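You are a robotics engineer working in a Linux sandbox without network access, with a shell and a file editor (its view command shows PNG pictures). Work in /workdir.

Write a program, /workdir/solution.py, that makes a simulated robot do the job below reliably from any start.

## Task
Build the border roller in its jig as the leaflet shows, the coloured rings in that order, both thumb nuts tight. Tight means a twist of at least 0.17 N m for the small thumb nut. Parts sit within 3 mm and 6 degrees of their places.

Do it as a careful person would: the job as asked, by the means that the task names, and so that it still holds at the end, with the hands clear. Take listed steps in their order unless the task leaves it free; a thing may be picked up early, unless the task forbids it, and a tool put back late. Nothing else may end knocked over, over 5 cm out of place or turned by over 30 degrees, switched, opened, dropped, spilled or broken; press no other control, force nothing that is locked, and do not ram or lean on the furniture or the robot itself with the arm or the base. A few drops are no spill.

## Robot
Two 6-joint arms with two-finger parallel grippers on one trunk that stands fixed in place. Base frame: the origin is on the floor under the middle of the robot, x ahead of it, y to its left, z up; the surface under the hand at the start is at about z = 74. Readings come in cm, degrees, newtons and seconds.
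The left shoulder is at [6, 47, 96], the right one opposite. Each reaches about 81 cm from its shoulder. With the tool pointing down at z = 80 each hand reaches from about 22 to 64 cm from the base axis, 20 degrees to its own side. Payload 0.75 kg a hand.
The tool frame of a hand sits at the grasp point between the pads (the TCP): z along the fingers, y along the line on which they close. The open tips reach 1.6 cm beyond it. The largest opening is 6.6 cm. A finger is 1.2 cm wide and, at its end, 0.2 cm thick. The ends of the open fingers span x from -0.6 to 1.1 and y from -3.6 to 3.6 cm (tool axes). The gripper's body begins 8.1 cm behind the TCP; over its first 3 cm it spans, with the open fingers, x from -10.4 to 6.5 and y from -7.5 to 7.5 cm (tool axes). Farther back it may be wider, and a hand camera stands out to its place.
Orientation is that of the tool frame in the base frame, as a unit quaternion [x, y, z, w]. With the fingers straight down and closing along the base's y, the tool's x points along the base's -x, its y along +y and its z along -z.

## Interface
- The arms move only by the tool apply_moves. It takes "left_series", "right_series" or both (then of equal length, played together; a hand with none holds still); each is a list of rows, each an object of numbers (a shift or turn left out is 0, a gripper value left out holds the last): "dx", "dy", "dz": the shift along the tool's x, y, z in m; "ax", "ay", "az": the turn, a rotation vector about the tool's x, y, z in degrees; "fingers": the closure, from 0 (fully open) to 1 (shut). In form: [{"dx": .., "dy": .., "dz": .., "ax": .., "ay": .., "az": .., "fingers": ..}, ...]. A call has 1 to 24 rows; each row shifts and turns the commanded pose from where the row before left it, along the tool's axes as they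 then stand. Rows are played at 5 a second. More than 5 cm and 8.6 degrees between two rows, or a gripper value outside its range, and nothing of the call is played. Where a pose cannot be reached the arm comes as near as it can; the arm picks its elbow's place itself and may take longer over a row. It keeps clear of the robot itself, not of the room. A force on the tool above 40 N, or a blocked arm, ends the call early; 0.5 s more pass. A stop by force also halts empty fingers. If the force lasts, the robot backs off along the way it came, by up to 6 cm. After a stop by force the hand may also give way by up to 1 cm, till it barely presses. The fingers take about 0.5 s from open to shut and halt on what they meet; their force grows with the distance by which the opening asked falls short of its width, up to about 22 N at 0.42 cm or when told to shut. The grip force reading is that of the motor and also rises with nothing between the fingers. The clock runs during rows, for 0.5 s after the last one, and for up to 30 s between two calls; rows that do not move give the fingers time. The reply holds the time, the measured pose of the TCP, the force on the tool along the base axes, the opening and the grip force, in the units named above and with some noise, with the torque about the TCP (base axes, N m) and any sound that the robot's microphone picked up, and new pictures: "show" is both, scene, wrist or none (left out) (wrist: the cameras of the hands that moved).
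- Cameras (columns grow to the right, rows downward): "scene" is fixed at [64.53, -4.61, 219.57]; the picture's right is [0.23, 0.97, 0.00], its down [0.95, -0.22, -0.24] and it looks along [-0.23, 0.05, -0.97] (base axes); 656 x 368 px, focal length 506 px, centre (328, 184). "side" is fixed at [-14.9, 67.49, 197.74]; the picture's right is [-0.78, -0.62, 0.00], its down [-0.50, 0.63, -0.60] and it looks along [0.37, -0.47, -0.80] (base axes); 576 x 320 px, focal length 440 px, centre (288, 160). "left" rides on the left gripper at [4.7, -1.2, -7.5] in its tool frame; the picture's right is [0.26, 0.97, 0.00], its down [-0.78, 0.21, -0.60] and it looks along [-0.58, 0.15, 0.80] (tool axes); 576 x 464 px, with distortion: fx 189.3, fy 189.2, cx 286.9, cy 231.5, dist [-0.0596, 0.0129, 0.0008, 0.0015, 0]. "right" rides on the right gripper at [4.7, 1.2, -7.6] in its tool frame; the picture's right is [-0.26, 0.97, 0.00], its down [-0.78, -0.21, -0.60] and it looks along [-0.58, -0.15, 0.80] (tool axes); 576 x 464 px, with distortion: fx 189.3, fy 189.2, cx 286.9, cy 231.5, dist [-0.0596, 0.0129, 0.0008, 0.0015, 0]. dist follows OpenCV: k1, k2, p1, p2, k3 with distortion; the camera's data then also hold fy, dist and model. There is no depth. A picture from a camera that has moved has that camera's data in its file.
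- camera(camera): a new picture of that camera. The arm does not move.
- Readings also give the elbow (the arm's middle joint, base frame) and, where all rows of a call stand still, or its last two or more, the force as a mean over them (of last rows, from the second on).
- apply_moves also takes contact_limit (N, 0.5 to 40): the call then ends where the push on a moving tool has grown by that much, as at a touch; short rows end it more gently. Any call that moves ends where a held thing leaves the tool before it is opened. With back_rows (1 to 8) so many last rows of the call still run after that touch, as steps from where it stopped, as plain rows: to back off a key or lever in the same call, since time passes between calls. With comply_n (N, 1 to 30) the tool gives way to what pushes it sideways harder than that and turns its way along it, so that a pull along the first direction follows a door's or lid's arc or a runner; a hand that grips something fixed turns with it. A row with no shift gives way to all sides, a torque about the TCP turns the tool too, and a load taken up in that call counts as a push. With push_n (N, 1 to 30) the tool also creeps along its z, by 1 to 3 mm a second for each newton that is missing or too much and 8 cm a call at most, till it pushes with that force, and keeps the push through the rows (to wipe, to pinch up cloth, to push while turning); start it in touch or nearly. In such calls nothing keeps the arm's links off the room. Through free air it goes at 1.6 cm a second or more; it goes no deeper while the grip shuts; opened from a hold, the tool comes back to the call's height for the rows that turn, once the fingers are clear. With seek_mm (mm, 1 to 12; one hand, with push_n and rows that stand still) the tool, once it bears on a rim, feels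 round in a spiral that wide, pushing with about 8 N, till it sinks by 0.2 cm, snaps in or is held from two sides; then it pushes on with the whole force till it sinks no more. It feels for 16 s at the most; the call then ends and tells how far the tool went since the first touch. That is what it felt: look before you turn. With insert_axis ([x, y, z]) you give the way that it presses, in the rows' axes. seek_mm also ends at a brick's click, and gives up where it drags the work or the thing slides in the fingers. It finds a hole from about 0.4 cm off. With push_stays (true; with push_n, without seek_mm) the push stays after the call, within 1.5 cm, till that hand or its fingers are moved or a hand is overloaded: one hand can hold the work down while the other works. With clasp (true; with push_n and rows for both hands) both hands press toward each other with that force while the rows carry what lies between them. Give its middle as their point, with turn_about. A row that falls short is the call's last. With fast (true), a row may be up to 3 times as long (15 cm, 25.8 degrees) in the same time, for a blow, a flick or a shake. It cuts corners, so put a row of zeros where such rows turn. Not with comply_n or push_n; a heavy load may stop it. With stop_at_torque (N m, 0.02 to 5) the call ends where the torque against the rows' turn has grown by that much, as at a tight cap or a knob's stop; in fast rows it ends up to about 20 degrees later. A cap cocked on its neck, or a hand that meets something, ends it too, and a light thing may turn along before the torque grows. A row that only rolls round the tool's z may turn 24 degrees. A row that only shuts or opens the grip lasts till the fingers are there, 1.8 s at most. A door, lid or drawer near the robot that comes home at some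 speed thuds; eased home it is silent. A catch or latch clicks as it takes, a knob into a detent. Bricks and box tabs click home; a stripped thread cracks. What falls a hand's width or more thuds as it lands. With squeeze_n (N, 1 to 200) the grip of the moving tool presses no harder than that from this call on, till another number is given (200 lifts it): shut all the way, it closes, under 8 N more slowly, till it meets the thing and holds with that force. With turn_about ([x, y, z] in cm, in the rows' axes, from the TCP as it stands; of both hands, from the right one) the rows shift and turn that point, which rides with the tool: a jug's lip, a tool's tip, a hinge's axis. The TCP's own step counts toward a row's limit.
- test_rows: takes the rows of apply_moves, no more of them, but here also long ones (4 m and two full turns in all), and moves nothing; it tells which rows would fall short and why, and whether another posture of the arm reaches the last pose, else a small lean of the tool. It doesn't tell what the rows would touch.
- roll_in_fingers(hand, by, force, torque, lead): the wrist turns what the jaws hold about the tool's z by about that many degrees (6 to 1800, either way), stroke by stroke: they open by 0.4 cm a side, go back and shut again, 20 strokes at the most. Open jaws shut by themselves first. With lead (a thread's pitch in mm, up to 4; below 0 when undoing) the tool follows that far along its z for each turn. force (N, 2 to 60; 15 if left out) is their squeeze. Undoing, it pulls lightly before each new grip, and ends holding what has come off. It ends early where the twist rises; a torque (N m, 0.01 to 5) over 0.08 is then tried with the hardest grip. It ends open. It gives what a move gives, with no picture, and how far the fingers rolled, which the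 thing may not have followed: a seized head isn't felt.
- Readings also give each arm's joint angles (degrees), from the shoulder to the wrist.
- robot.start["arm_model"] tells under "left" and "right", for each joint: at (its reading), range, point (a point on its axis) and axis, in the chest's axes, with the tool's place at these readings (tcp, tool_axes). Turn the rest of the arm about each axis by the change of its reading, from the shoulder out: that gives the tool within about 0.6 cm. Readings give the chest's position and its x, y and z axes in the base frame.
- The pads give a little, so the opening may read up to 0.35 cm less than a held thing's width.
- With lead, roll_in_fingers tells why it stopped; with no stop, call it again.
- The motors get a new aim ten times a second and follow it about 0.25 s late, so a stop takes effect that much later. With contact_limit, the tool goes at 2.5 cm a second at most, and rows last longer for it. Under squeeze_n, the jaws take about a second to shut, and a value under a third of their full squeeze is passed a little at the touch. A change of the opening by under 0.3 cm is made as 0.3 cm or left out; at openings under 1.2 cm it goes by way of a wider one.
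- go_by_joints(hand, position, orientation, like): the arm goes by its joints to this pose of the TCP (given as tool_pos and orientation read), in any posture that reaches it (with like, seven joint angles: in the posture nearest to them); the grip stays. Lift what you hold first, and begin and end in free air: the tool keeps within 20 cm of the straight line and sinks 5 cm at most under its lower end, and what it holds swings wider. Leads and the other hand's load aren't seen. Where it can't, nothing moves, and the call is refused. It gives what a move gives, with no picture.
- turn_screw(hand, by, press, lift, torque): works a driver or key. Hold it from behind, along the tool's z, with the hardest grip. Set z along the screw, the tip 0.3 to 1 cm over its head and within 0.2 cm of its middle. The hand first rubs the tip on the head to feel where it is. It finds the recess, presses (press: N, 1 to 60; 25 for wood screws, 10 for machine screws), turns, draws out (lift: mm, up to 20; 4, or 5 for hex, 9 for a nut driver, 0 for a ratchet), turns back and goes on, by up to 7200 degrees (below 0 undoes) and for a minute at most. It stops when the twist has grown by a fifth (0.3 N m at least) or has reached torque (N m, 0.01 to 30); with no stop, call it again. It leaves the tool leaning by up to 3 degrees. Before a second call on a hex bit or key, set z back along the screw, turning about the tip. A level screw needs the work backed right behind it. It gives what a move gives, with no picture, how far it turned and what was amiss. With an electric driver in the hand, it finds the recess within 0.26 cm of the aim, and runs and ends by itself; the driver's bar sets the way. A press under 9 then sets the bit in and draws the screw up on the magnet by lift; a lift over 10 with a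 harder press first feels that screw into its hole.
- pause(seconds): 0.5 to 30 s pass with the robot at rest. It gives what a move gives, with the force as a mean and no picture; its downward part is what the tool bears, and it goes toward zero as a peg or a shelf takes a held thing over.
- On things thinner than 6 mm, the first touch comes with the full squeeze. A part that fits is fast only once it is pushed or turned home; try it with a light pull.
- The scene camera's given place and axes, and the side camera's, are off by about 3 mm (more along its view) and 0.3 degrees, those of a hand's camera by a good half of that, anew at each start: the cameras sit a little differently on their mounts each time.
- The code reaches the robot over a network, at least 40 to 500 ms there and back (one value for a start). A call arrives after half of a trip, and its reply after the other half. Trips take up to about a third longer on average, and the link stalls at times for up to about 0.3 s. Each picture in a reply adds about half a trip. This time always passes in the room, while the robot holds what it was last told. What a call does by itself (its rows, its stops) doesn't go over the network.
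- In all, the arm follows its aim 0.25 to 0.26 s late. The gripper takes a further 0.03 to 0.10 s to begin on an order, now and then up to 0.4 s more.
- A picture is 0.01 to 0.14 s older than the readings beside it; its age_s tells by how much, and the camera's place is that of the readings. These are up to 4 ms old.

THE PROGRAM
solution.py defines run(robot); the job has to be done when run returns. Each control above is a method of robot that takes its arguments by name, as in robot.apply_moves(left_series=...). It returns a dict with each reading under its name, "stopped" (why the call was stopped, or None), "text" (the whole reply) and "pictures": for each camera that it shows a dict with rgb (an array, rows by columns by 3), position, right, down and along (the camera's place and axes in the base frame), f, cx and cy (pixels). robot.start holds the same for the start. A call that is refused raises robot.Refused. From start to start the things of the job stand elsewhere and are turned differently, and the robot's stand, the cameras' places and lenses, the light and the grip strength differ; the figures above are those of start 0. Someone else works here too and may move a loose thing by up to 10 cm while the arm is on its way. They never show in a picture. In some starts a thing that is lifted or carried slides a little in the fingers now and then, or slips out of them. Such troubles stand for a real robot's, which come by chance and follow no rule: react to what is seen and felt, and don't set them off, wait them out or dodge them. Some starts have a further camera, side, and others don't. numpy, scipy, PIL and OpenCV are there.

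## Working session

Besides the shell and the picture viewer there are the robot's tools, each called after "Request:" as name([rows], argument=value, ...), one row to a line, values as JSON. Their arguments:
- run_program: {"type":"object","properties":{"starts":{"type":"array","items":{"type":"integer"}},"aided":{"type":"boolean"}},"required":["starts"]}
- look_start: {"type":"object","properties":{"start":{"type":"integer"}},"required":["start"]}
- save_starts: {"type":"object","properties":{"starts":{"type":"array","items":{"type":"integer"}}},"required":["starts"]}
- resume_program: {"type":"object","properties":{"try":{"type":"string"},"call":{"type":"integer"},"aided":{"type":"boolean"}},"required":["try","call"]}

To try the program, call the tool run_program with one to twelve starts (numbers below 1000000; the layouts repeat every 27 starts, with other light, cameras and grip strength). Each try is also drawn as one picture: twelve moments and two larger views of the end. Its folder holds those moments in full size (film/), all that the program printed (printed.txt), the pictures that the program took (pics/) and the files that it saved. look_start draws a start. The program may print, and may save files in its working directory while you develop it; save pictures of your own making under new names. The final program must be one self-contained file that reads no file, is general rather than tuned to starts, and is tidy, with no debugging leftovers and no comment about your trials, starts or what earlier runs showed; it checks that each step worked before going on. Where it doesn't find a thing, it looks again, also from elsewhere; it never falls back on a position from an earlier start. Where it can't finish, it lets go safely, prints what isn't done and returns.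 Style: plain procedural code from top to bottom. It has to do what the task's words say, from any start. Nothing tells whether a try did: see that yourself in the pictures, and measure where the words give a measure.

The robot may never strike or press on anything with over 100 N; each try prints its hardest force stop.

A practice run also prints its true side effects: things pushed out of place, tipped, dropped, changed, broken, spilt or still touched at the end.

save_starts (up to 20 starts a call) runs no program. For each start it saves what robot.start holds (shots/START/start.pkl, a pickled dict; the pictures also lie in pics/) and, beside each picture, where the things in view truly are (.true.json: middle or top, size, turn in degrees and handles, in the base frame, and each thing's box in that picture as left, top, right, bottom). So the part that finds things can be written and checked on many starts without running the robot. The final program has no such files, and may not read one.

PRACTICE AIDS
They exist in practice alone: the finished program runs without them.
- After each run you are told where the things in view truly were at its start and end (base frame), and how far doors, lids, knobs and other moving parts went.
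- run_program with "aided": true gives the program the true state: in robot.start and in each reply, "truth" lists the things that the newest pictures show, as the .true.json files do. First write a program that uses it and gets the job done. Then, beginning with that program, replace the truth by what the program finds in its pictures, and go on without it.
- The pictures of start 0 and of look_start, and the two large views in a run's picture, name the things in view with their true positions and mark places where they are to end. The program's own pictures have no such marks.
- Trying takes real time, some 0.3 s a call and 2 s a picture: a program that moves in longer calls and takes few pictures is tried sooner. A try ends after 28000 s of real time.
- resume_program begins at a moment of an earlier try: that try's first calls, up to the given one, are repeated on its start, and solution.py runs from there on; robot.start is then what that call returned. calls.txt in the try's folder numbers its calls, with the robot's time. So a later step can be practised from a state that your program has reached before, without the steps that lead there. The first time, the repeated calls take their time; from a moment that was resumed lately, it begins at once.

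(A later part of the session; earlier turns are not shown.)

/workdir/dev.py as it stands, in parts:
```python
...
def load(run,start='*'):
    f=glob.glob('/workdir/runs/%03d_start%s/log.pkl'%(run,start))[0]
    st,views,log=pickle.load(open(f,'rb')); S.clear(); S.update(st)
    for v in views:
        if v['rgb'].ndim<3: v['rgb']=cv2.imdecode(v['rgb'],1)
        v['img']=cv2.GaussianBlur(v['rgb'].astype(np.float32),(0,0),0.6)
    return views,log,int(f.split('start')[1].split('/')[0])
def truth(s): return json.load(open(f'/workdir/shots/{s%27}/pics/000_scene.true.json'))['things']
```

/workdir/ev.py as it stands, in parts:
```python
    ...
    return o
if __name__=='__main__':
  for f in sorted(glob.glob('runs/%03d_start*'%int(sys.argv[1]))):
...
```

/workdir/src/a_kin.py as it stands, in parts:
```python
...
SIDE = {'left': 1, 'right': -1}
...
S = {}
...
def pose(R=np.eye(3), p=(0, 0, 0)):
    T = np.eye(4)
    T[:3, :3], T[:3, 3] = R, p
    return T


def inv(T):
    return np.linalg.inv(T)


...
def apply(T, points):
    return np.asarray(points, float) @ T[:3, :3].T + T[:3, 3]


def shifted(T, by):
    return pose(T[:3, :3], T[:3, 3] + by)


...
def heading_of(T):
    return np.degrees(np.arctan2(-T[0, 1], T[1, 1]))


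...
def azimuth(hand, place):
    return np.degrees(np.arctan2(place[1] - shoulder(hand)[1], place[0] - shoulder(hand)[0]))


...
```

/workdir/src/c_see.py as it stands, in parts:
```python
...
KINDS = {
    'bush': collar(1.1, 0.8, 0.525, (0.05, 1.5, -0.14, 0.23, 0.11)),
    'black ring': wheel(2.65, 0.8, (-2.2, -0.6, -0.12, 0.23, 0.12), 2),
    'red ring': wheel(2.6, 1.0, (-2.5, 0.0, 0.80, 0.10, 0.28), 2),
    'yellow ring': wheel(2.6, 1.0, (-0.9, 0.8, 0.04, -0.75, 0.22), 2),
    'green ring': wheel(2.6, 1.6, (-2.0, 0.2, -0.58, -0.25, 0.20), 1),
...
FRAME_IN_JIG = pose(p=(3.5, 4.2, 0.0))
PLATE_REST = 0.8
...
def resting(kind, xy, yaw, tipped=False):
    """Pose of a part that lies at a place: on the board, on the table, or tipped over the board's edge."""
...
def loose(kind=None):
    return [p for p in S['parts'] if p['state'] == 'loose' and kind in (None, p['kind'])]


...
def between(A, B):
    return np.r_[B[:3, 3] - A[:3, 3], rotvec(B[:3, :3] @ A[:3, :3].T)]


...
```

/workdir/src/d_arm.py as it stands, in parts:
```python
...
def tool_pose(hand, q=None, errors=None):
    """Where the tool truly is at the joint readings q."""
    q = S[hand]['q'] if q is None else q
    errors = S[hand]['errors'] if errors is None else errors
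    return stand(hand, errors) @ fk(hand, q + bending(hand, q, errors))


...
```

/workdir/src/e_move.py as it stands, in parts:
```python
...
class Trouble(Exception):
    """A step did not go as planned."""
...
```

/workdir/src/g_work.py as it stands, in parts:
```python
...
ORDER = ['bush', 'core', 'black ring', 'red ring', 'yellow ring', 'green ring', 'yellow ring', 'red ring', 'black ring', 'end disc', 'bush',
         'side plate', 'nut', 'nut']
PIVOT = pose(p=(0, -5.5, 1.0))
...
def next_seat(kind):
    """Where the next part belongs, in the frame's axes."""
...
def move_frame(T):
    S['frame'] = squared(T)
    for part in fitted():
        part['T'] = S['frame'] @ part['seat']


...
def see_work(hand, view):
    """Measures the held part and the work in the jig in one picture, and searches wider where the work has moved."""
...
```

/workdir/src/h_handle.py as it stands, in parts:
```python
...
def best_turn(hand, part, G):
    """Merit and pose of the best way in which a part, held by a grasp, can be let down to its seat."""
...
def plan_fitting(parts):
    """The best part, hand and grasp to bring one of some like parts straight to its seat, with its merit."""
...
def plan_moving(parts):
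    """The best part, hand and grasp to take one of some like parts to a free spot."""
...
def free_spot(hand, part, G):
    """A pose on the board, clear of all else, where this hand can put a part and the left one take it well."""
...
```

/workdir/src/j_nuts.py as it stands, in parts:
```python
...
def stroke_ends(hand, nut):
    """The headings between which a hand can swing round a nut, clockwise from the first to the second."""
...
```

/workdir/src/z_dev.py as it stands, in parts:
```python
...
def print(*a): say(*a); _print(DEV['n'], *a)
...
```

```bash
cd /workdir && cat > t14.py <<'EOF'
exec(open('dev.py').read())
# offline planning check on all layouts using the truth
def setup(s):
    tr=truth(s); b=[t for t in tr if 'board' in t['name']][0]['centre']
    S.clear(); S.update(board=pose(p=[b[0],b[1],74.9]),parts=[]); S['frame']=S['board']@FRAME_IN_JIG; S['jig']=S['board']
    for h in SIDE: S[h]={'errors':np.zeros(21),'part':None}
    for t in tr:
        k=[k for k in KINDS if all(w in t['name'] for w in k.split())]
        if not k: continue
        k=k[0]; T=resting(k,t['centre'][:2],t['yaw']+90*(k=='side plate'),t['tilt']>3)
        if k=='side plate': T[2,3]+=PLATE_REST
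        S['parts'].append(dict(kind=k,T=T,state='loose'))
if __name__=='__main__':
 for s in map(int,sys.argv[1:]):
    setup(s); o=[]; t0=time.time()
    for i,k in enumerate(ORDER):
        parts=loose(k)
        if not parts: o.append(k+' none'); continue
        m,part,hand,G=plan_fitting(parts); txt=''
        try:
          if m<0.45:
            m1,part,hand,G=plan_moving(parts); part['T']=free_spot(hand,part,G); txt='%s%.1f>'%(hand[0],m1)
            m,p2,hand,G=plan_fitting([part])
            if p2 is None: raise Trouble('second')
          T=best_turn(hand,part,G)[1]; hd=heading_of(T@G)-azimuth(hand,T[:3,3])
          o.append('%s %s%s%.1f/%.0f'%(k[:3],txt,hand[0].upper(),m,hd))
        except Trouble as t:
          part=parts[0]; o.append('**%s %s %s'%(k,t,part['T'][:3,3])); T=S['frame']@next_seat(k)
        part.update(seat=inv(S['frame'])@T,T=T,state='fitted')
        if k=='nut': o.append('stroke %d'%max(np.subtract(*stroke_ends(h,part)) for h in SIDE))
    print(s,int(time.time()-t0),'s',', '.join(o),flush=True)
EOF
(python t14.py $(seq 0 13) > /tmp/p1.txt 2>&1 &) ; python t14.py $(seq 14 26) > /tmp/p2.txt 2>&1; sleep 20; cat /tmp/p1.txt /tmp/p2.txt
```

```text
0 7 s bus L0.9/-25, cor L0.9/-15, bla L0.5/-33, red L0.8/-33, yel L0.9/-51, gre r1.0>L0.9/-9, yel L0.6/-33, red R0.6/23, bla r0.5>L0.9/-51, end R0.8/17, bus L0.8/-15, sid R0.8/36, nut L1.0/-1, stroke 120, nut R0.9/5, stroke 120
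1 4 s bus L1.0/-5, cor L1.0/-5, bla L0.8/-5, red L0.9/-47, yel L0.9/-47, gre R0.5/33, yel L0.5/1, red R0.7/27, bla R0.8/27, end R0.6/21, bus R0.9/21, sid R0.8/42, **nut the nut is out of reach [60.1 -5.  74.9], stroke 120, **nut the nut is out of reach [ 63.8 -10.   74. ], stroke 120
2 7 s bus L0.9/25, cor L0.9/-15, bla L0.8/-57, red L0.8/-45, yel L0.9/-21, gre r1.0>L0.9/-33, yel L0.5/-15, red r0.9>L0.9/-45, bla R0.8/11, end R0.6/17, bus l0.5>L0.9/75, sid R0.8/36, nut R0.9/-3, stroke 120, nut R0.9/5, stroke 120
3 8 s bus r1.0>L0.9/2, cor L0.9/2, bla L1.0/-4, red L0.9/-4, yel L0.9/-4, gre r1.0>L1.0/-16, yel L0.8/-4, red r0.8>L0.9/-22, bla L0.8/-4, end r1.0>L0.9/-4, **bush the bush is out of reach [62.4  3.  74.9], sid r0.8>L0.1/-46, nut R0.9/-3, stroke 90, nut R0.7/4, stroke 100
4 11 s bus L0.7/2, cor L0.5/2, bla L0.8/-16, red L0.9/-28, yel L0.9/-10, gre r1.0>L0.9/-4, yel L0.8/-34, red r1.0>L0.9/-16, bla r1.0>L1.0/-4, end r1.0>L0.9/-10, bus r0.7>L0.9/-28, sid r0.8>L0.1/-46, nut R0.9/-3, stroke 90, nut r-0.1>L0.9/2, stroke 100
5 4 s bus L0.9/-5, cor L1.0/-5, bla L0.8/-23, red L0.9/-53, yel L0.9/-23, gre r1.0>L0.9/-29, yel L0.8/-29, red R0.7/27, bla R0.8/27, end R0.8/21, bus R0.8/21, sid R0.8/42, nut R0.9/4, stroke 120, nut R0.5/1, stroke 120
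6 5 s bus L0.9/-5, cor L0.8/-5, bla L0.8/-23, red L0.8/-47, yel L0.9/-35, gre r1.0>L0.9/-29, yel L0.7/-53, red R0.7/27, bla R0.8/27, end R0.8/27, bus L0.9/-5, sid R0.8/42, nut R0.9/4, stroke 120, nut R0.9/1, stroke 120
7 5 s bus L0.9/-5, cor l0.1>L0.9/-5, bla L0.8/-23, red L0.9/-5, yel L0.9/-47, gre r1.0>L0.9/-29, yel L0.8/-29, red L0.9/-59, bla R0.8/27, end R0.8/21, **bush the bush is out of reach [54.3  1.1 74.9], sid R0.8/42, nut R1.0/4, stroke 120, nut r0.3>L0.9/-5, stroke 120
8 6 s bus L0.9/-5, cor l0.3>L0.9/-5, bla L0.8/1, red L0.9/-53, yel L0.9/-11, gre r1.0>L1.0/-5, yel L0.8/-53, red r0.8>L0.9/-23, bla R0.8/27, end R0.7/27, bus R0.8/21, sid R0.8/42, nut R0.9/4, stroke 120, nut R0.9/1, stroke 120
9 8 s bus L0.9/-8, cor L0.9/2, bla L0.8/-64, red L0.9/-46, yel L0.9/-40, gre r1.0>L0.9/-34, yel l0.9>L0.9/-22, red L0.8/-52, bla r1.0>L0.9/-22, end r1.0>L0.9/-16, bus L0.8/62, sid r0.9>L0.9/-47, nut R0.9/1, stroke 120, **nut the nut is out of reach [58.  -0.9 74.9], stroke 120
10 9 s bus L0.8/-8, cor L0.8/2, bla L0.8/-16, red L0.9/-34, yel L0.5/-82, gre r1.0>L0.9/-16, yel l0.9>L0.9/-52, red L0.9/-16, **black ring the black ring is out of reach [59.5 -3.7 74.9], end r1.0>L0.9/-10, bus r1.0>L0.8/62, sid r0.9>L0.9/-47, nut L1.0/-5, stroke 120, **nut the nut is out of reach [56.4  4.1 74.9], stroke 120
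11 5 s bus L0.8/-5, cor L0.9/-5, bla L0.8/-47, red L0.9/-5, yel L0.9/-35, gre r1.0>L0.9/-17, yel L0.8/-29, red L0.9/-11, bla R0.8/27, end R0.8/27, bus r0.3>L0.9/25, sid R0.8/42, nut R0.9/4, stroke 120, nut R0.9/1, stroke 120
12 4 s bus L0.9/-5, cor L1.0/-5, bla L0.8/-5, red L0.9/-53, yel L0.8/-29, gre R0.5/33, yel l0.9>L0.9/1, red R0.6/27, **black ring the black ring is out of reach [61.7 -6.1 74.9], end R0.8/21, bus l1.0>L0.9/-5, sid R0.8/42, nut L0.9/-2, stroke 120, nut R0.8/1, stroke 120
13 3 s bus L0.9/-5, cor L0.9/-5, bla L0.8/-53, red L0.9/-53, yel L0.9/-23, gre R0.5/33, yel L0.7/-59, red R0.7/27, bla R0.8/27, end R0.8/21, bus L0.9/-35, sid R0.8/42, nut L1.0/-2, stroke 120, nut R0.8/1, stroke 120
14 8 s bus L0.8/-25, cor L0.9/-15, bla L0.8/-57, red L0.9/-21, yel L0.9/-69, gre r1.0>L0.9/-21, yel L0.6/-87, red L0.8/-33, bla R0.8/11, end r1.0>L0.9/-45, bus r0.5>L0.9/-15, sid R0.8/36, nut l-0.0>L1.0/-1, stroke 120, **nut the nut is out of reach [59.  -4.5 74. ], stroke 120
15 5 s bus L0.9/2, cor L0.9/2, bla L0.8/2, red L0.9/-16, yel L0.9/-10, gre r1.0>L0.9/-10, yel L0.8/-10, red R0.8/32, bla R0.8/62, end r0.9>R0.9/56, bus R0.9/20, sid R0.8/42, nut R0.9/4, stroke 120, nut R0.8/0, stroke 120
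16 4 s bus L0.9/-5, cor L1.0/-5, bla L0.8/-29, red L0.8/-47, yel L0.9/-47, gre R0.5/33, yel L0.8/-53, red r0.9>L0.9/-5, bla R0.8/27, end R0.8/21, bus R0.9/21, sid R0.8/42, **nut the nut is out of reach [61.2 -4.7 74.9], stroke 120, **nut the nut is out of reach [59.1  2.5 74.9], stroke 120
17 5 s bus L0.8/-5, cor L1.0/-5, bla L0.8/-23, red L0.9/1, yel L0.9/-41, gre R0.5/33, yel L0.7/-5, red L0.8/-5, bla R0.8/21, end r0.8>L0.9/-59, bus R0.7/21, sid R0.8/42, nut R1.0/4, stroke 120, nut r0.1>R0.9/1, stroke 120
18 6 s bus L0.9/-25, cor L0.9/-15, bla L0.9/-33, red L0.8/-81, yel L0.9/-63, gre r1.0>L0.9/-33, yel l1.0>L0.9/-57, red R0.6/23, bla L0.8/-63, end R0.8/17, bus L0.8/-45, sid R0.8/36, nut R0.9/-3, stroke 120, nut r0.0>R0.9/5, stroke 120
19 8 s bus L1.0/-8, cor L0.8/2, bla L0.8/-4, red L0.8/-4, yel L0.9/-16, gre r1.0>L0.9/-16, yel L0.8/-46, red r0.0>L0.9/-16, bla r1.0>L0.9/-22, end r1.0>L0.9/-22, bus L0.8/2, sid r0.9>L0.9/-47, nut R0.9/1, stroke 120, **nut the nut is out of reach [58.   6.4 74.9], stroke 120
20 5 s bus L0.8/-5, cor L0.9/-5, bla L0.9/1, red L0.9/-17, yel L0.8/-17, gre r1.0>L0.9/-35, yel l0.9>L0.9/1, red r0.3>L0.9/-35, **black ring the black ring is out of reach [59.6 -0.3 74.9], end R0.8/21, bus R0.8/21, sid R0.8/42, nut R0.9/4, stroke 120, nut R0.8/1, stroke 120
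21 5 s bus L0.8/-5, cor L1.0/-5, bla L1.0/-11, red L0.9/-17, yel L0.9/-41, gre R0.5/33, yel L0.7/-5, red R0.7/27, bla L0.8/-5, end R0.8/27, bus R0.9/21, sid R0.8/42, nut R0.8/4, stroke 120, nut r0.1>L0.9/-5, stroke 120
22 8 s bus L1.0/2, cor l0.8>L0.9/2, bla L0.9/-10, red L0.9/-4, yel L0.9/-10, gre r1.0>L0.9/-28, yel L0.8/-22, **red ring the red ring is out of reach [61.5 -8.8 74.9], bla r1.0>L1.0/-4, end r1.0>L1.0/2, bus L0.8/2, sid r0.8>L0.1/-46, nut R0.9/-3, stroke 90, nut R0.7/4, stroke 100
23 8 s bus L0.9/-8, cor L0.9/2, bla L0.8/-28, red L0.9/-34, yel L0.9/-4, gre r0.9>L0.9/-28, yel L0.5/-40, red L0.9/-76, bla r1.0>L0.9/-64, end r1.0>L0.9/8, bus L0.8/2, **side plate second [ 34.  -12.   74.9], nut L1.0/-5, stroke 120, nut L0.9/2, stroke 120
24 4 s bus L0.9/-5, cor L0.9/-5, bla L0.8/-47, red L0.9/-53, yel L0.9/-11, gre R0.5/33, yel L0.8/1, red r0.8>L0.9/-23, bla R0.8/27, end R0.8/21, **bush the bush is out of reach [59.  -0.9 74.9], sid R0.8/42, nut R0.9/4, stroke 120, nut R0.8/1, stroke 120
25 5 s bus L0.9/-5, cor L0.9/-5, bla L0.8/-53, red L0.9/-5, yel L0.7/-41, gre R0.5/33, yel l0.9>L0.9/-5, red R0.7/27, bla R0.8/21, end R0.8/27, bus L0.8/-35, sid R0.8/42, nut L0.9/-2, stroke 120, **nut the nut is out of reach [58.1  1.8 74.9], stroke 120
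26 7 s bus r1.0>L0.9/-5, cor L0.6/-5, bla L0.8/-11, red L0.9/-11, yel L0.9/-29, gre r1.0>L0.9/-17, yel L0.8/-53, **red ring the red ring is out of reach [62.3  -6.1  74.81], bla R0.8/27, end R0.8/27, bus R0.8/21, sid R0.8/42, nut R0.9/4, stroke 120, nut L0.9/-5, stroke 120
```

```bash
cd /workdir && cat > t28.py <<'EOF'
exec(open('dev.py').read())
for run in (19,21,23):
  V,log,s=load(run)
  for v in V[::3]:
    S.clear(); S.update(pickle.loads(pickle.dumps(v['S']))); hand=v['hand']
    if 'frame' not in S or np.linalg.norm(apply(inv(S['frame']),tool_pose(hand)[:3,3])[:2])>7: continue
    t=time.time(); f=S['frame']
    try: m=see_work(hand,v)
    except Trouble as e: m=0
    d=between(f,S['frame']); f1=S['frame']; t=time.time()-t
    S.clear(); S.update(pickle.loads(pickle.dumps(v['S']))); sh=np.array([0.9,-0.7,0]); S['jig']=shifted(S['jig'],sh); move_frame(shifted(S['frame'],sh))
    try: m2=see_work(hand,v)
    except Trouble as e: m2=0
    print(run,v['n'],'%.2f %.1fs'%(m,t),d,'%.2f'%m2,between(f1,S['frame']))
EOF
python t28.py
```

```text
19 149 0.61 0.2s [-0.05  0.04 -0.08 -0.29  0.05  0.5 ] 0.60 [-0.    0.01  0.    0.01 -0.    0.01]
19 167 0.59 0.2s [ 0.21 -0.06  0.03  0.11 -0.2  -2.26] 0.59 [-0.    0.    0.    0.    0.02  0.02]
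19 185 0.53 0.2s [-0.01 -0.02 -0.01 -0.05  0.07  0.14] 0.54 [-0.    0.   -0.    0.01  0.    0.02]
19 201 0.52 0.6s [ 0.22 -0.32  0.01 -0.08  0.09 -0.34] 0.52 [-0.    0.    0.01  0.02 -0.01  0.03]
21 29 0.66 0.1s [-0.05 -0.13  0.01 -1.21 -0.01  0.59] 0.66 [-0.   -0.    0.   -0.    0.    0.05]
21 49 0.53 0.4s [ 0.03 -0.06 -0.17  0.16 -0.24  0.19] 0.53 [ 0.   -0.   -0.   -0.   -0.01 -0.01]
23 63 0.64 0.1s [ 0.11  0.03  0.26  0.48 -0.17 -1.35] 0.42 [-0.33 -0.09 -0.48 -0.33  0.45  2.77]
23 75 0.72 0.3s [ 0.16  0.02  0.21  0.26 -0.04 -1.83] 0.60 [-0.32 -0.05  0.03 -0.03  0.15  2.92]
23 87 0.60 0.1s [ 0.2   0.01  0.2   0.34 -0.21 -2.15] 0.46 [-0.45 -0.12 -0.27 -0.47  0.55  3.79]
23 99 0.66 0.1s [ 0.08  0.    0.22  0.24  0.25 -1.22] 0.57 [-0.28 -0.05  0.03 -0.05  0.04  2.69]
23 111 0.71 0.1s [ 0.14  0.03  0.24  0.48  0.11 -2.05] 0.47 [-0.3   0.02 -0.45  0.43  0.08  2.77]
23 123 0.73 0.1s [ 0.22  0.03  0.2   0.29  0.09 -2.44] 0.42 [-0.37 -0.11 -0.55 -0.4   0.27  3.14]
23 135 0.74 0.1s [ 0.14  0.02  0.21  0.03  0.18 -1.97] 0.57 [-0.28 -0.03  0.03  0.15  0.05  2.71]
23 147 0.71 0.1s [ 0.14  0.    0.26  0.12  0.28 -2.06] 0.71 [-0.    0.   -0.    0.    0.    0.01]
23 159 0.73 0.1s [ 0.29  0.    0.23  0.09  0.15 -3.5 ] 0.58 [-0.46 -0.04  0.03  0.1   0.02  4.53]
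23 171 0.72 0.1s [ 0.32  0.04  0.21  0.13  0.22 -3.46] 0.58 [-0.47 -0.07  0.03 -0.06 -0.07  4.66]
```

```bash
cd /workdir; ls; wc -l src/*.py; cat build.sh; cat src/a_kin.py src/b_edge.py
```

```text
__pycache__
build.sh
dev.py
dims.py
ev.py
kin0.py
loc0.pkl
mos.py
off.py
oh.py
ov.py
pics
runs
shots
solution.py
src
src_old1
start0
sv.py
t1.py
t10.py
t11.py
t12.py
t13.py
t14.py
t15.py
t16.py
t17.py
t18.py
t19.py
t2.py
t20.py
t21.py
t22.py
t23.py
t24.py
t25.py
t26.py
t27.py
t28.py
t3.py
t4.py
t5.py
t6.py
t7.py
t8.py
t9.py
tr.py
v
  127 src/a_kin.py
  162 src/b_edge.py
  256 src/c_see.py
  115 src/d_arm.py
  219 src/e_move.py
  106 src/f_survey.py
  176 src/g_work.py
  189 src/h_handle.py
  129 src/i_stack.py
   71 src/j_nuts.py
   73 src/k_main.py
    2 src/x_run.py
   86 src/x_survey.py
   61 src/z_dev.py
 1772 total
#!/bin/sh
cd /workdir; cat src/[a-k]_*.py src/z_dev.py ${1:-src/x_run.py} > solution.py; python -m py_compile solution.py
import numpy as np
import cv2
from scipy.spatial import ConvexHull
from scipy.spatial.transform import Rotation

EX, EY, EZ = np.eye(3)
SIDE = {'left': 1, 'right': -1}
UPPER_ARM = np.array([5.955, 0.0, 30.0])
FOREARM = 30.0
HAND = 19.99
JOINT_LOW = np.array([-170, -100, 24, -165, 8, -170.0])
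JOINT_HIGH = np.array([170, 68, 165, 165, 122, 170.0])
S = {}


# ---------------------------------------------------------------- geometry

def rot(axis, degrees):
    return cv2.Rodrigues(np.asarray(axis, float) * np.radians(degrees))[0]


def rotvec(R):
    return np.degrees(Rotation.from_matrix(R).as_rotvec())


def pose(R=np.eye(3), p=(0, 0, 0)):
    T = np.eye(4)
    T[:3, :3], T[:3, 3] = R, p
    return T


def inv(T):
    return np.linalg.inv(T)


def squared(T):
    """The pose T with its axes made exactly square to each other."""
    u, _, vt = np.linalg.svd(T[:3, :3])
    return pose(u @ vt, T[:3, 3])


def apply(T, points):
    return np.asarray(points, float) @ T[:3, :3].T + T[:3, 3]


def shifted(T, by):
    return pose(T[:3, :3], T[:3, 3] + by)


def unit(v):
    return v / np.maximum(np.linalg.norm(v, axis=-1, keepdims=True), 1e-9)


def wrap(angle, period=360.0):
    return (angle + period / 2) % period - period / 2


def leaning(heading, lean):
    """Tool orientation with level jaws whose fingers lean from straight down toward a heading."""
    return rot(EZ, heading) @ rot(EY, 180 - lean)


def heading_of(T):
    return np.degrees(np.arctan2(-T[0, 1], T[1, 1]))


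def like_before(T, before, period):
    """The pose T turned about its own axis, as far as that changes nothing, to be nearest to an earlier one."""
    x = T[:3, :3].T @ before[:3, 0]
    turn = np.degrees(np.arctan2(x[1], x[0]))
    return T @ pose(rot(EZ, turn - wrap(turn, period) if period else turn))


def shoulder(hand):
    return np.array([6.0, 47.0 * SIDE[hand], 96.0])


def azimuth(hand, place):
    return np.degrees(np.arctan2(place[1] - shoulder(hand)[1], place[0] - shoulder(hand)[0]))


def links(hand, q):
    """Elbow, wrist and tool pose at the joint angles q."""
    s = SIDE[hand]
    R = rot(EZ, -s * q[0]) @ rot(EY, q[1])
    elbow = shoulder(hand) + R @ UPPER_ARM
    R = R @ rot(EY, q[2])
    wrist = elbow + FOREARM * R[:, 2]
    R = R @ rot(EZ, -s * q[3]) @ rot(EY, q[4]) @ rot(EZ, -s * q[5])
    return elbow, wrist, pose(R, wrist + HAND * R[:, 2])


def fk(hand, q):
    return links(hand, q)[2]


def ik(hand, T):
    """Joint angles (elbow up) for a tool pose, or None beyond the arm's length."""
    s = SIDE[hand]
    w = T[:3, 3] - HAND * T[:3, 2] - shoulder(hand)
    upper = np.linalg.norm(UPPER_ARM)
    crank = np.degrees(np.arctan2(UPPER_ARM[0], UPPER_ARM[2]))
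    c = (w @ w - upper ** 2 - FOREARM ** 2) / (2 * upper * FOREARM)
    if abs(c) > 1:
        return None
    bend = np.arccos(c)
    heading = np.degrees(np.arctan2(w[1], w[0]))
    q1 = np.degrees(np.arctan2(np.hypot(w[0], w[1]), w[2]) - np.arctan2(FOREARM * np.sin(bend), upper + FOREARM * c)) - crank
    q2 = np.degrees(bend) + crank
    M = (rot(EZ, heading) @ rot(EY, q1 + q2)).T @ T[:3, :3]
    q3, q4, q5 = np.degrees([np.arctan2(M[1, 2], M[0, 2]), np.arccos(np.clip(M[2, 2], -1, 1)), np.arctan2(M[2, 1], -M[2, 0])])
    return np.array([-s * heading, q1, q2, -s * q3, q4, -s * q5])


def read_joints(hand, reply):
    """Joint angles that fit all the readings of an arm, finer than the rounded angles alone."""
    q0 = np.delete(np.array(reply[hand + '_joint angles'], float), 2)
    R = Rotation.from_quat(reply[hand + '_orientation']).as_matrix()

    def misfit(q):
        elbow, _, T = links(hand, q)
        return np.concatenate([(q - q0) / 0.035, (T[:3, 3] - reply[hand + '_tool_pos']) / 0.007,
                               (elbow - reply[hand + '_elbow']) / 0.012, rotvec(T[:3, :3] @ R.T) / 0.07])
    r = misfit(q0)
    J = np.stack([(misfit(q0 + 0.01 * e) - r) / 0.01 for e in np.eye(6)], 1)
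    return q0 - np.linalg.lstsq(J, r, rcond=None)[0]


# ---------------------------------------------------------------- cameras

def camera_pose(picture):
    return squared(pose(np.stack([picture['right'], picture['down'], picture['along']], 1), picture['position']))


def to_pixels(view, c):
    """Pixels of points given in the camera's axes."""
    z = np.maximum(c[..., 2], 0.05)
    x, y = c[..., 0] / z, c[..., 1] / z
    k1, k2, p1, p2, k3 = view['dist']
    r = np.minimum(x * x + y * y, 9.0)
    g = 1 + r * (k1 + r * (k2 + r * k3))
    x, y = x * g + 2 * p1 * x * y + p2 * (r + 2 * x * x), y * g + p1 * (r + 2 * y * y) + 2 * p2 * x * y
    return np.stack([x * view['K'][0, 0] + view['K'][0, 2], y * view['K'][1, 1] + view['K'][1, 2]], -1)


def project(view, points):
    return to_pixels(view, apply(inv(view['T']), points))


def in_picture(view, c, margin=4):
    uv = to_pixels(view, c)
    h, w = view['rgb'].shape[:2]
    inside = (uv[..., 0] > margin) & (uv[..., 0] < w - 1 - margin) & (uv[..., 1] > margin) & (uv[..., 1] < h - 1 - margin)
    return inside & (c[..., 2] > 1) & (np.hypot(c[..., 0], c[..., 1]) < 2.2 * c[..., 2])


def make_view(picture, T):
    K = np.array([[picture['f'], 0, picture['cx']], [0, picture.get('fy', picture['f']), picture['cy']], [0, 0, 1.0]])
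    rgb = np.asarray(picture['rgb'])[..., :3]
    return {'rgb': rgb, 'img': cv2.GaussianBlur(rgb.astype(np.float32), (0, 0), 0.6), 'K': K, 'T': T,
            'dist': np.array(picture.get('dist', np.zeros(5)), float), 'fingers': []}


# ---------------------------------------------------------------- shapes and their edges

def box(x, y, z, hole=False):
    """An upright box from its ranges in x, y and z."""
    r = np.array([x, y, z], float)
    return {'round': False, 'hole': hole, 'centre': r.mean(1), 'half': (r[:, 1] - r[:, 0]) / 2}


def cylinder(radius, z, at=(0, 0), hole=False):
    return {'round': True, 'hole': hole, 'centre': np.array([at[0], at[1], (z[0] + z[1]) / 2]),
            'half': np.array([radius, radius, (z[1] - z[0]) / 2])}


def crossing(shape, start, way, grow):
    """From where to where the lines start + t * way run inside a shape that is grown by a margin."""
    o, half = start - shape['centre'], shape['half'] + grow
    way = np.where(np.abs(way) < 1e-9, 1e-9, way)
    a, b = (-half - o) / way, (half - o) / way
    t0, t1 = np.minimum(a, b), np.maximum(a, b)
    if not shape['round']:
        return t0.max(1), t1.min(1)
    A, B = (way[:, :2] ** 2).sum(1), (o[:, :2] * way[:, :2]).sum(1)
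    disc = B * B - A * ((o[:, :2] ** 2).sum(1) - half[0] ** 2)
    root = np.sqrt(np.maximum(disc, 0))
    return np.maximum((-B - root) / A, t0[:, 2]), np.where(disc > 0, np.minimum((-B + root) / A, t1[:, 2]), -1e9)


def blocked(shapes, points, eye, grow):
    """Which lines of sight from points to the eye a body hides; all in the body's axes."""
    way = eye - points
    holes = [crossing(s, points, way, 0.02) for s in shapes if s['hole']] if grow < 0 else []
    hidden = np.zeros(len(points), bool)
    for shape in shapes:
        if not shape['hole']:
            t0, t1 = crossing(shape, points, way, grow)
            t0, t1 = np.maximum(t0, 0), np.minimum(t1, 1)
            hit = t1 > t0
            for h0, h1 in holes:
                hit &= ~((h0 <= t0) & (h1 >= t1))
            hidden |= hit
    return hidden


def behind_fingers(view, c):
    """Which points, given in the camera's axes, the fingers of its hand hide."""
    hidden = np.zeros(len(c), bool)
    for planes in view['fingers']:
        slope = c @ planes[:, :3].T
        t = -planes[:, 3] / np.where(np.abs(slope) < 1e-9, 1e-9, slope)
        hidden |= np.where(slope < 0, t, 0).max(1) < np.where(slope > 0, t, 1).min(1).clip(max=1)
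    return hidden


def outline(shapes, eye, spacing):
    """Points and directions along all edges of a body as an eye would meet them."""
    points, ways = [], []

    def line(a, b):
        length = np.linalg.norm(b - a)
        end = min(0.3, 0.8 * spacing / length)
        t = np.linspace(end, 1 - end, int(np.clip(length / spacing, 1, 60)))
        points.append(a + t[:, None] * (b - a))
        ways.append(np.tile((b - a) / length, (len(t), 1)))
    for shape in shapes:
        c, h = shape['centre'], shape['half']
        if shape['round']:
            a = np.linspace(0, 2 * np.pi, int(np.clip(2 * np.pi * h[0] / spacing, 10, 90)), endpoint=False)
            for z in (-h[2], h[2]):
                points.append(c + np.c_[h[0] * np.cos(a), h[0] * np.sin(a), np.full(len(a), z)])
                ways.append(np.c_[-np.sin(a), np.cos(a), 0 * a])
            d = (eye - c)[:2]
            if not shape['hole'] and np.linalg.norm(d) > 1.05 * h[0]:
                for a in np.arctan2(d[1], d[0]) + np.array([-1, 1]) * np.arccos(h[0] / np.linalg.norm(d)):
                    rim = c + h[0] * np.array([np.cos(a), np.sin(a), 0])
                    line(rim - h[2] * EZ, rim + h[2] * EZ)
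        else:
            for k in range(3):
                for a, b in ((1, 1), (1, -1), (-1, 1), (-1, -1)):
                    middle = c + np.roll([0, a, b], k) * h
                    line(middle - h * np.eye(3)[k], middle + h * np.eye(3)[k])
    return np.concatenate(points), np.concatenate(ways)


def visible_edges(view, shapes, Z, others=(), pixels=3.0):
    """Edge points of a body at the pose Z in the camera's axes that the camera sees: points, pixels, normals."""
    eye = inv(Z)[:3, 3]
    nearest = min(np.linalg.norm(eye - s['centre']) for s in shapes)
    points, ways = outline(shapes, eye, pixels * nearest / view['K'][0, 0])
    c = apply(Z, points)
    seen = in_picture(view, c) & ~blocked(shapes, points, eye, -0.015) & ~behind_fingers(view, c)
    for other, at in others:
        back = inv(at)
        seen &= ~blocked(other, apply(back, c), back[:3, 3], -0.015)
    points, ways, c = points[seen], ways[seen], c[seen]
    uv = to_pixels(view, c)
    along = unit(to_pixels(view, c + 0.01 * ways @ Z[:3, :3].T) - uv)
    return points, uv, along[:, ::-1] * [1, -1]


def contrast_profiles(view, uv, normals, reach):
    """Strength of the colour step across each edge point, at offsets of half a pixel."""
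    offsets = np.arange(-reach - 1, reach + 1.01, 0.5)
    along = normals[:, ::-1] * [1, -1]
    colour = 0
    for t in (-1, 0, 1):
        at = (uv[:, None] + offsets[None, :, None] * normals[:, None] + t * along[:, None]).astype(np.float32)
        colour = colour + cv2.remap(view['img'], at[..., 0], at[..., 1], cv2.INTER_CUBIC, borderMode=cv2.BORDER_REPLICATE) / 3
    step = colour[:, 2:] - colour[:, :-2]
    grey = step.mean(-1, keepdims=True)
    return offsets[1:-1], np.linalg.norm(grey + 2 * (step - grey), axis=-1)


def find_edges(view, uv, normals, reach):
    """Offset of the likeliest edge along each normal, and how far it can be trusted."""
    offsets, strength = contrast_profiles(view, uv, normals, reach)
    peak = (strength[:, 1:-1] >= strength[:, :-2]) & (strength[:, 1:-1] > strength[:, 2:])
    merit = np.sqrt(strength[:, 1:-1]) * np.exp(-0.5 * (offsets[1:-1] / (0.7 * reach)) ** 2) * peak
    i, k = np.argmax(merit, 1) + 1, np.arange(len(uv))
    a, b, c = strength[k, i - 1], strength[k, i], strength[k, i + 1]
    offset = offsets[i] + 0.5 * np.clip(0.5 * (a - c) / np.minimum(a - 2 * b + c, -1e-6), -1, 1)
    gap = uv[None] - uv[:, None]
    across = np.abs(np.einsum('ijk,ik->ij', gap, normals))
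    beside = np.abs(np.einsum('ijk,ik->ij', gap, normals[:, ::-1] * [1, -1]))
    crowded = ((across > 0.7) & (across < 2.8) & (beside < 2.0) & (np.abs(normals @ normals.T) > 0.8)).any(1)
    return offset, peak.any(1) * b ** 2 / (b ** 2 + 25) * np.where(crowded, 0.08, 1.0)
```

```bash
cd /workdir; cat src/c_see.py
```

```text
# ---------------------------------------------------------------- the things of the job

def wheel(radius, height, tone, count):
    shapes = [cylinder(radius, (0, height)), box((-1.03, 1.03), (-1.03, 1.03), (0, height), hole=True)]
    return {'shapes': shapes, 'radius': radius, 'height': height, 'hole': 1.3, 'width': 2 * radius, 'period': 90, 'tone': tone, 'count': count}


def collar(radius, height, bore, tone):
    shapes = [cylinder(radius, (0, height)), cylinder(bore, (0, height), hole=True)]
    return {'shapes': shapes, 'radius': radius, 'height': height, 'hole': bore, 'width': 2 * radius, 'period': 0, 'tone': tone, 'count': 2}


# A tone is the darkest and the brightest level, red over green, blue over green and the spread of these two,
# all as logarithms and measured against the wood of the board.
STEEL = (-0.7, 0.8, -0.12, 0.22, 0.10)
KINDS = {
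    'bush': collar(1.1, 0.8, 0.525, (0.05, 1.5, -0.14, 0.23, 0.11)),
    'black ring': wheel(2.65, 0.8, (-2.2, -0.6, -0.12, 0.23, 0.12), 2),
    'red ring': wheel(2.6, 1.0, (-2.5, 0.0, 0.80, 0.10, 0.28), 2),
    'yellow ring': wheel(2.6, 1.0, (-0.9, 0.8, 0.04, -0.75, 0.22), 2),
    'green ring': wheel(2.6, 1.6, (-2.0, 0.2, -0.58, -0.25, 0.20), 1),
    'core': {'shapes': [cylinder(2.2, (0, 0.5)), box((-1, 1), (-1, 1), (0.5, 8.5)), cylinder(0.525, (0, 8.5), hole=True)],
             'radius': 2.2, 'height': 0.5, 'hole': 0.0, 'width': 2.0, 'period': 90, 'tone': STEEL, 'count': 1},
    'end disc': wheel(2.2, 0.8, STEEL, 1),
    'side plate': {'shapes': [box((-1.5, 1.5), (-3.8, 3.8), (0, 0.6))] + [cylinder(0.355, (0, 0.6), (0, y), hole=True) for y in (-2.37, 2.37)],
                   'radius': 1.7, 'height': 0.6, 'hole': 0.0, 'width': 3.0, 'period': 180, 'tone': (-1.8, 0.2, -0.55, 0.60, 0.17), 'count': 1},
    'nut': dict(collar(1.18, 1.4, 0.31, (-1.2, 1.0, 0.06, -0.50, 0.18)),
                shapes=[cylinder(1.18, (0.4, 1.4)), cylinder(0.6, (0, 0.4)), cylinder(0.31, (0, 1.4), hole=True)]),
}
# The board and its jig, from the middle of the board's top; the frame, from the foot of its axle.
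BOARD_HALF = np.array([16.0, 40.0])
BOARD_THICK = 0.9
BOARD = [box((-16, 16), (-40, 40), (-BOARD_THICK, 0))]
JIG = [box((-0.07, 1.96), (-3.6, 0.57), (0, 3.17)), box((5.04, 7.07), (-3.6, 0.57), (0, 3.17)),
       box((1.96, 5.04), (-3.6, -1.9), (0, 3.17)), box((1.32, 5.68), (5.78, 6.78), (0, 0.52))]
FRAME_IN_JIG = pose(p=(3.5, 4.2, 0.0))
PLATE_REST = 0.8
BASE = 0.58
SHOULDER = 10.8
THREAD_TOP = 13.1
STUD = (0, -4.75)
FRAME = [box((-1.49, 1.49), (-5.99, -3.52), (0, SHOULDER)), box((-1.49, 1.49), (-3.52, 1.5), (0, BASE)), cylinder(0.495, (BASE, SHOULDER)),
         cylinder(0.28, (SHOULDER, THREAD_TOP)), cylinder(0.28, (SHOULDER, THREAD_TOP), STUD)]
HANDLE = [box((-1.3, 1.3), (-17, -6), (4.6, 7.2))]


def resting(kind, xy, yaw, tipped=False):
    """Pose of a part that lies at a place: on the board, on the table, or tipped over the board's edge."""
    local = apply(inv(S['board']), [xy[0], xy[1], 0])[:2]
    k = int(np.argmax(np.abs(local) - BOARD_HALF))
    beyond, radius = abs(local[k]) - BOARD_HALF[k], KINDS[kind]['radius']
    R, z = rot(EZ, yaw), S['board'][2, 3] - BOARD_THICK * (beyond > 0)
    if tipped:
        slope = min(BOARD_THICK / (radius + max(beyond, 0.15)), 0.8)
        R = rot(np.cross(EZ, S['board'][:3, k] * np.sign(local[k])), np.degrees(np.arcsin(slope))) @ R
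        z = S['board'][2, 3] - BOARD_THICK + radius * slope
    return pose(R, (xy[0], xy[1], z))


def overhang(xy):
    return np.max(np.abs(apply(inv(S['board']), [xy[0], xy[1], 0])[:2]) - BOARD_HALF)


def fitted(kind=None):
    return [p for p in S['parts'] if p['state'] == 'fitted' and kind in (None, p['kind'])]


def loose(kind=None):
    return [p for p in S['parts'] if p['state'] == 'loose' and kind in (None, p['kind'])]


def bodies(but=None):
    """Shapes and poses of everything on the board that may hide or hinder."""
    return ([(JIG, S['jig']), (FRAME + HANDLE, S['frame'])]
            + [(KINDS[p['kind']]['shapes'], p['T']) for p in loose() + fitted() if p is not but])


# ---------------------------------------------------------------- fitting shapes to pictures

def nudged(T, step):
    return pose(rot(step[3:], 1) @ T[:3, :3], T[:3, 3] + step[:3])


def between(A, B):
    return np.r_[B[:3, 3] - A[:3, 3], rotvec(B[:3, :3] @ A[:3, :3].T)]


def slopes(view, points, uv, normals, centre):
    """Pixels by which edge points move along their normals as their body shifts and turns about a centre."""
    slope = np.stack([((project(view, points + 0.01 * e) - uv) * normals).sum(1) / 0.01 for e in np.eye(3)], 1)
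    return np.c_[slope, np.radians(np.cross(points - centre, slope))]


def edges_of(view, shapes, T, others):
    back = inv(view['T'])
    near = [(s, back @ at) for s, at in others if s is not shapes]
    points, uv, normals = visible_edges(view, shapes, back @ T, near)
    return apply(T, points), uv, normals


def edge_misfits(view, shapes, T, others, reach):
    points, uv, normals = edges_of(view, shapes, T, others)
    if len(uv) < 4:
        return np.zeros((0, 6)), np.zeros(0), np.zeros(0)
    return (slopes(view, points, uv, normals, T[:3, 3]),) + find_edges(view, uv, normals, reach)


def robust_step(J, offset, weight, gone, spread, reach):
    """The step that best closes the offsets, with outliers played down and a pull back to the first guess."""
    step = np.zeros(J.shape[1])
    for scale in (1.0, 0.6, 0.4, 0.25, 0.25, 0.25):
        w = 2 * weight / (1 + ((offset - J @ step) / (scale * reach)) ** 2)
        step = np.linalg.solve(J.T * w @ J + np.diag(1 / spread ** 2), J.T @ (w * offset) - gone / spread ** 2)
    return step


def fit(views, shapes, T, spread, others=(), reaches=(4, 3, 2, 2), guess=None):
    """Pose of a body fitted to its edges, and the share of those edges that were found."""
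    guess, match = T if guess is None else guess, 0.0
    for reach in reaches:
        J, offset, weight = map(np.concatenate, zip(*[edge_misfits(view, shapes, T, others, reach) for view in views]))
        step = robust_step(J, offset, weight, between(guess, T), np.array(spread, float), reach)
        T = nudged(T, step)
        match = (weight * np.exp(-0.5 * ((offset - J @ step) / 0.6) ** 2)).sum() / (len(weight) + 8)
    return T, match


def shift_scores(view, shapes, T, steps, others):
    """How many of a body's edge points each of many small steps lays on edges of a picture, and out of how many."""
    points, uv, normals = edges_of(view, shapes, T, others)
    if not len(uv):
        return np.zeros(len(steps)), 0
    moves = steps @ slopes(view, points, uv, normals, T[:3, 3]).T
    offsets, strength = contrast_profiles(view, uv, normals, int(np.clip(np.abs(moves).max(), 4, 25)) + 1)
    merit = strength / (strength + 12)
    merit = merit - merit.mean(1, keepdims=True)
    at = np.clip(np.rint((moves - offsets[0]) * 2).astype(int), 0, len(offsets) - 1)
    return merit[np.arange(len(uv)), at].sum(1), len(uv)


def best_shift(views, shapes, starts, steps, others=()):
    """The pose, out of some starts and many small steps from each, that lays a body best on the pictures' edges."""
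    best = (-1.0, None)
    for T in starts:
        total, count = map(sum, zip(*[shift_scores(view, shapes, T, steps, others) for view in views]))
        best = max(best, (total.max() / (count + 8), nudged(T, steps[np.argmax(total)])), key=lambda b: b[0])
    return best[1]


def shifts(reach, step, heights=(0,)):
    span = np.arange(-reach, reach + step / 2, step)
    return np.array([(x, y, z, 0, 0, 0) for x in span for y in span for z in heights], float)


def fit_loose(views, kind, xy, others, reach=0.6):
    """Pose of a loose part that lies near a place, however it is turned, and how well it matches."""
    info, beyond, fits = KINDS[kind], overhang(xy), []
    for tipped in [False] + [True] * bool(-0.6 < beyond < info['radius']):
        starts = [resting(kind, xy, yaw, tipped) for yaw in np.arange(0, max(info['period'], 1), 10)]
        heights = (0, PLATE_REST) if kind == 'side plate' else (0, BOARD_THICK * np.sign(beyond)) if abs(beyond) < 0.6 and not tipped else (0,)
        T = best_shift(views, info['shapes'], starts, shifts(reach, 0.1, heights), others)
        tilt = 4.0 if tipped else 0.3
        fits.append(fit(views, info['shapes'], T, (0.5, 0.5, 0.15, tilt, tilt, 10), others, (3, 2, 2)))
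    return max(fits, key=lambda f: f[1])


# ---------------------------------------------------------------- finding things by their colour

def sample(view, points):
    """Logarithms of the colours at points, and which of the points the camera sees past its fingers."""
    c = apply(inv(view['T']), points.reshape(-1, 3))
    seen = in_picture(view, c, 1)
    seen[seen] = ~behind_fingers(view, c[seen])
    uv = to_pixels(view, c).reshape(points.shape[:2] + (2,)).astype(np.float32)
    return np.log(cv2.remap(view['img'], uv[..., 0], uv[..., 1], cv2.INTER_LINEAR) + 3), seen.reshape(points.shape[:2])


def lattice(T, half, step):
    x, y = np.meshgrid(np.arange(-half[0], half[0] + 1e-6, step), np.arange(-half[1], half[1] + 1e-6, step), indexing='ij')
    return apply(T, np.stack([x, y, 0 * x], -1))


def wood_colour(view):
    colour, seen = sample(view, lattice(S['board'], BOARD_HALF - 2, 1.0))
    colour = colour[seen] if seen.any() else colour.reshape(-1, 3)
    return np.median(colour[colour[:, 0] >= np.percentile(colour[:, 0], 40)], 0)


def likeness(colour, tone):
    dark, bright, red, blue, spread = tone
    level = colour[..., 1]
    hue = ((colour[..., 0] - level - red) ** 2 + (colour[..., 2] - level - blue) ** 2) / spread ** 2
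    return np.exp(-0.5 * (hue + ((level - np.clip(level, dark, bright)) / 0.15) ** 2))


def find_board(view, table):
    """Pose of the board: the rectangle of its size that is warmest in colour against its surroundings."""
    step, band = 0.4, 4
    inner = np.ones(np.rint(2 * BOARD_HALF / step).astype(int), np.float32)
    inner[band:-band, band:-band] = 0
    pattern = np.pad(inner, band, constant_values=-inner.sum() / (2 * band * (sum(inner.shape) + 2 * band)))
    best = (0, None)
    for yaw in np.arange(-30, 30.1, 0.5):
        points = lattice(pose(rot(EZ, yaw), (46, 0, table + BOARD_THICK)), (40, 70), step)
        colour, seen = sample(view, points)
        warmth = seen * np.clip((np.exp(colour[..., 0]) - np.exp(colour[..., 2])) / 45, 0, 1)
        score = cv2.matchTemplate(warmth.astype(np.float32), pattern, cv2.TM_CCORR) / inner.sum()
        i, j = np.unravel_index(np.argmax(score), score.shape)
        if score[i, j] > best[0]:
            best = (score[i, j], pose(rot(EZ, yaw), (points[i, j] + points[i + len(pattern) - 1, j + pattern.shape[1] - 1]) / 2))
    return best[1] if best[0] > 0.25 else None


def colour_spots(views, kind):
    """Places, best first, where the pictures show a patch of a part's colour and size."""
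    info, step = KINDS[kind], 0.25
    points = lattice(S['board'], BOARD_HALF + 13, step)
    off_board = (np.abs(apply(inv(S['board']), points)[..., :2]) > BOARD_HALF + 0.5).any(-1)
    points[..., 2] += 0.8 * info['height'] + PLATE_REST * (kind == 'side plate') - BOARD_THICK * off_board
    r = np.linalg.norm(lattice(np.eye(4), (5.5, 5.5), step), axis=-1)
    gap = 4.0 if kind == 'side plate' else info['radius'] + 0.45
    inside = ((r > info['hole']) & (r < info['radius'] - 0.1)).astype(np.float32)
    around = ((r > gap) & (r < gap + 0.9)).astype(np.float32)
    total, count = 0, 1e-3
    for view in views:
        colour, seen = sample(view, points)
        eye = view['T'][:3, 3]
        stack = [cylinder(2.7, (0, max(p['seat'][2, 3] for p in fitted()) + 1))] if fitted('core') else []
        seen[seen] = ~blocked(FRAME + HANDLE + stack, apply(inv(S['frame']), points[seen]), apply(inv(S['frame']), eye), 0.25)
        like, seen = (likeness(colour - wood_colour(view), info['tone']) * seen).astype(np.float32), seen.astype(np.float32)
        means = [cv2.filter2D(like, -1, k) / (cv2.filter2D(seen, -1, k) + 1) for k in (inside, around)]
        ray = eye - points
        sharpness = np.minimum(view['K'][0, 0] * ray[..., 2] / (ray ** 2).sum(-1) / 5, 1.5) * unit(ray)[..., 2]
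        weight = sharpness ** 2 * np.clip(cv2.filter2D(seen, -1, inside / inside.sum()) * 2 - 1, 0, 1)
        total, count = total + weight * (means[0] - means[1]), count + weight
    score, spots = total / (count + 0.05), []
    score[(np.abs(apply(inv(S['frame']), points)[..., :2] - (0, -2.2)) < (2.5, 5)).all(-1)] = 0
    while len(spots) < 7 and score.max() > 0.1:
        at = points.reshape(-1, 3)[np.argmax(score)]
        spots.append((at[:2], score.max()))
        score[np.linalg.norm(points - at, axis=-1) < gap + 1] = 0
    return spots


def find_parts(views, kind, others):
    """Poses of the likely parts of a kind with their merit, best first, judged by colour and by edges."""
    found = []
    for xy, colour in colour_spots(views, kind):
        at = np.r_[xy, S['board'][2, 3]]
        close = [v for v in views if sample(v, at[None, None])[1][0, 0]]
        close = sorted(close, key=lambda v: np.linalg.norm(v['T'][:3, 3] - at) / v['K'][0, 0])[:3]
        if close:
            T, match = fit_loose(close, kind, xy, others, 1.5 if kind in ('core', 'side plate') else 0.6)
            found.append((T, np.sqrt(colour) * match))
    return sorted(found, key=lambda f: -f[1])
```

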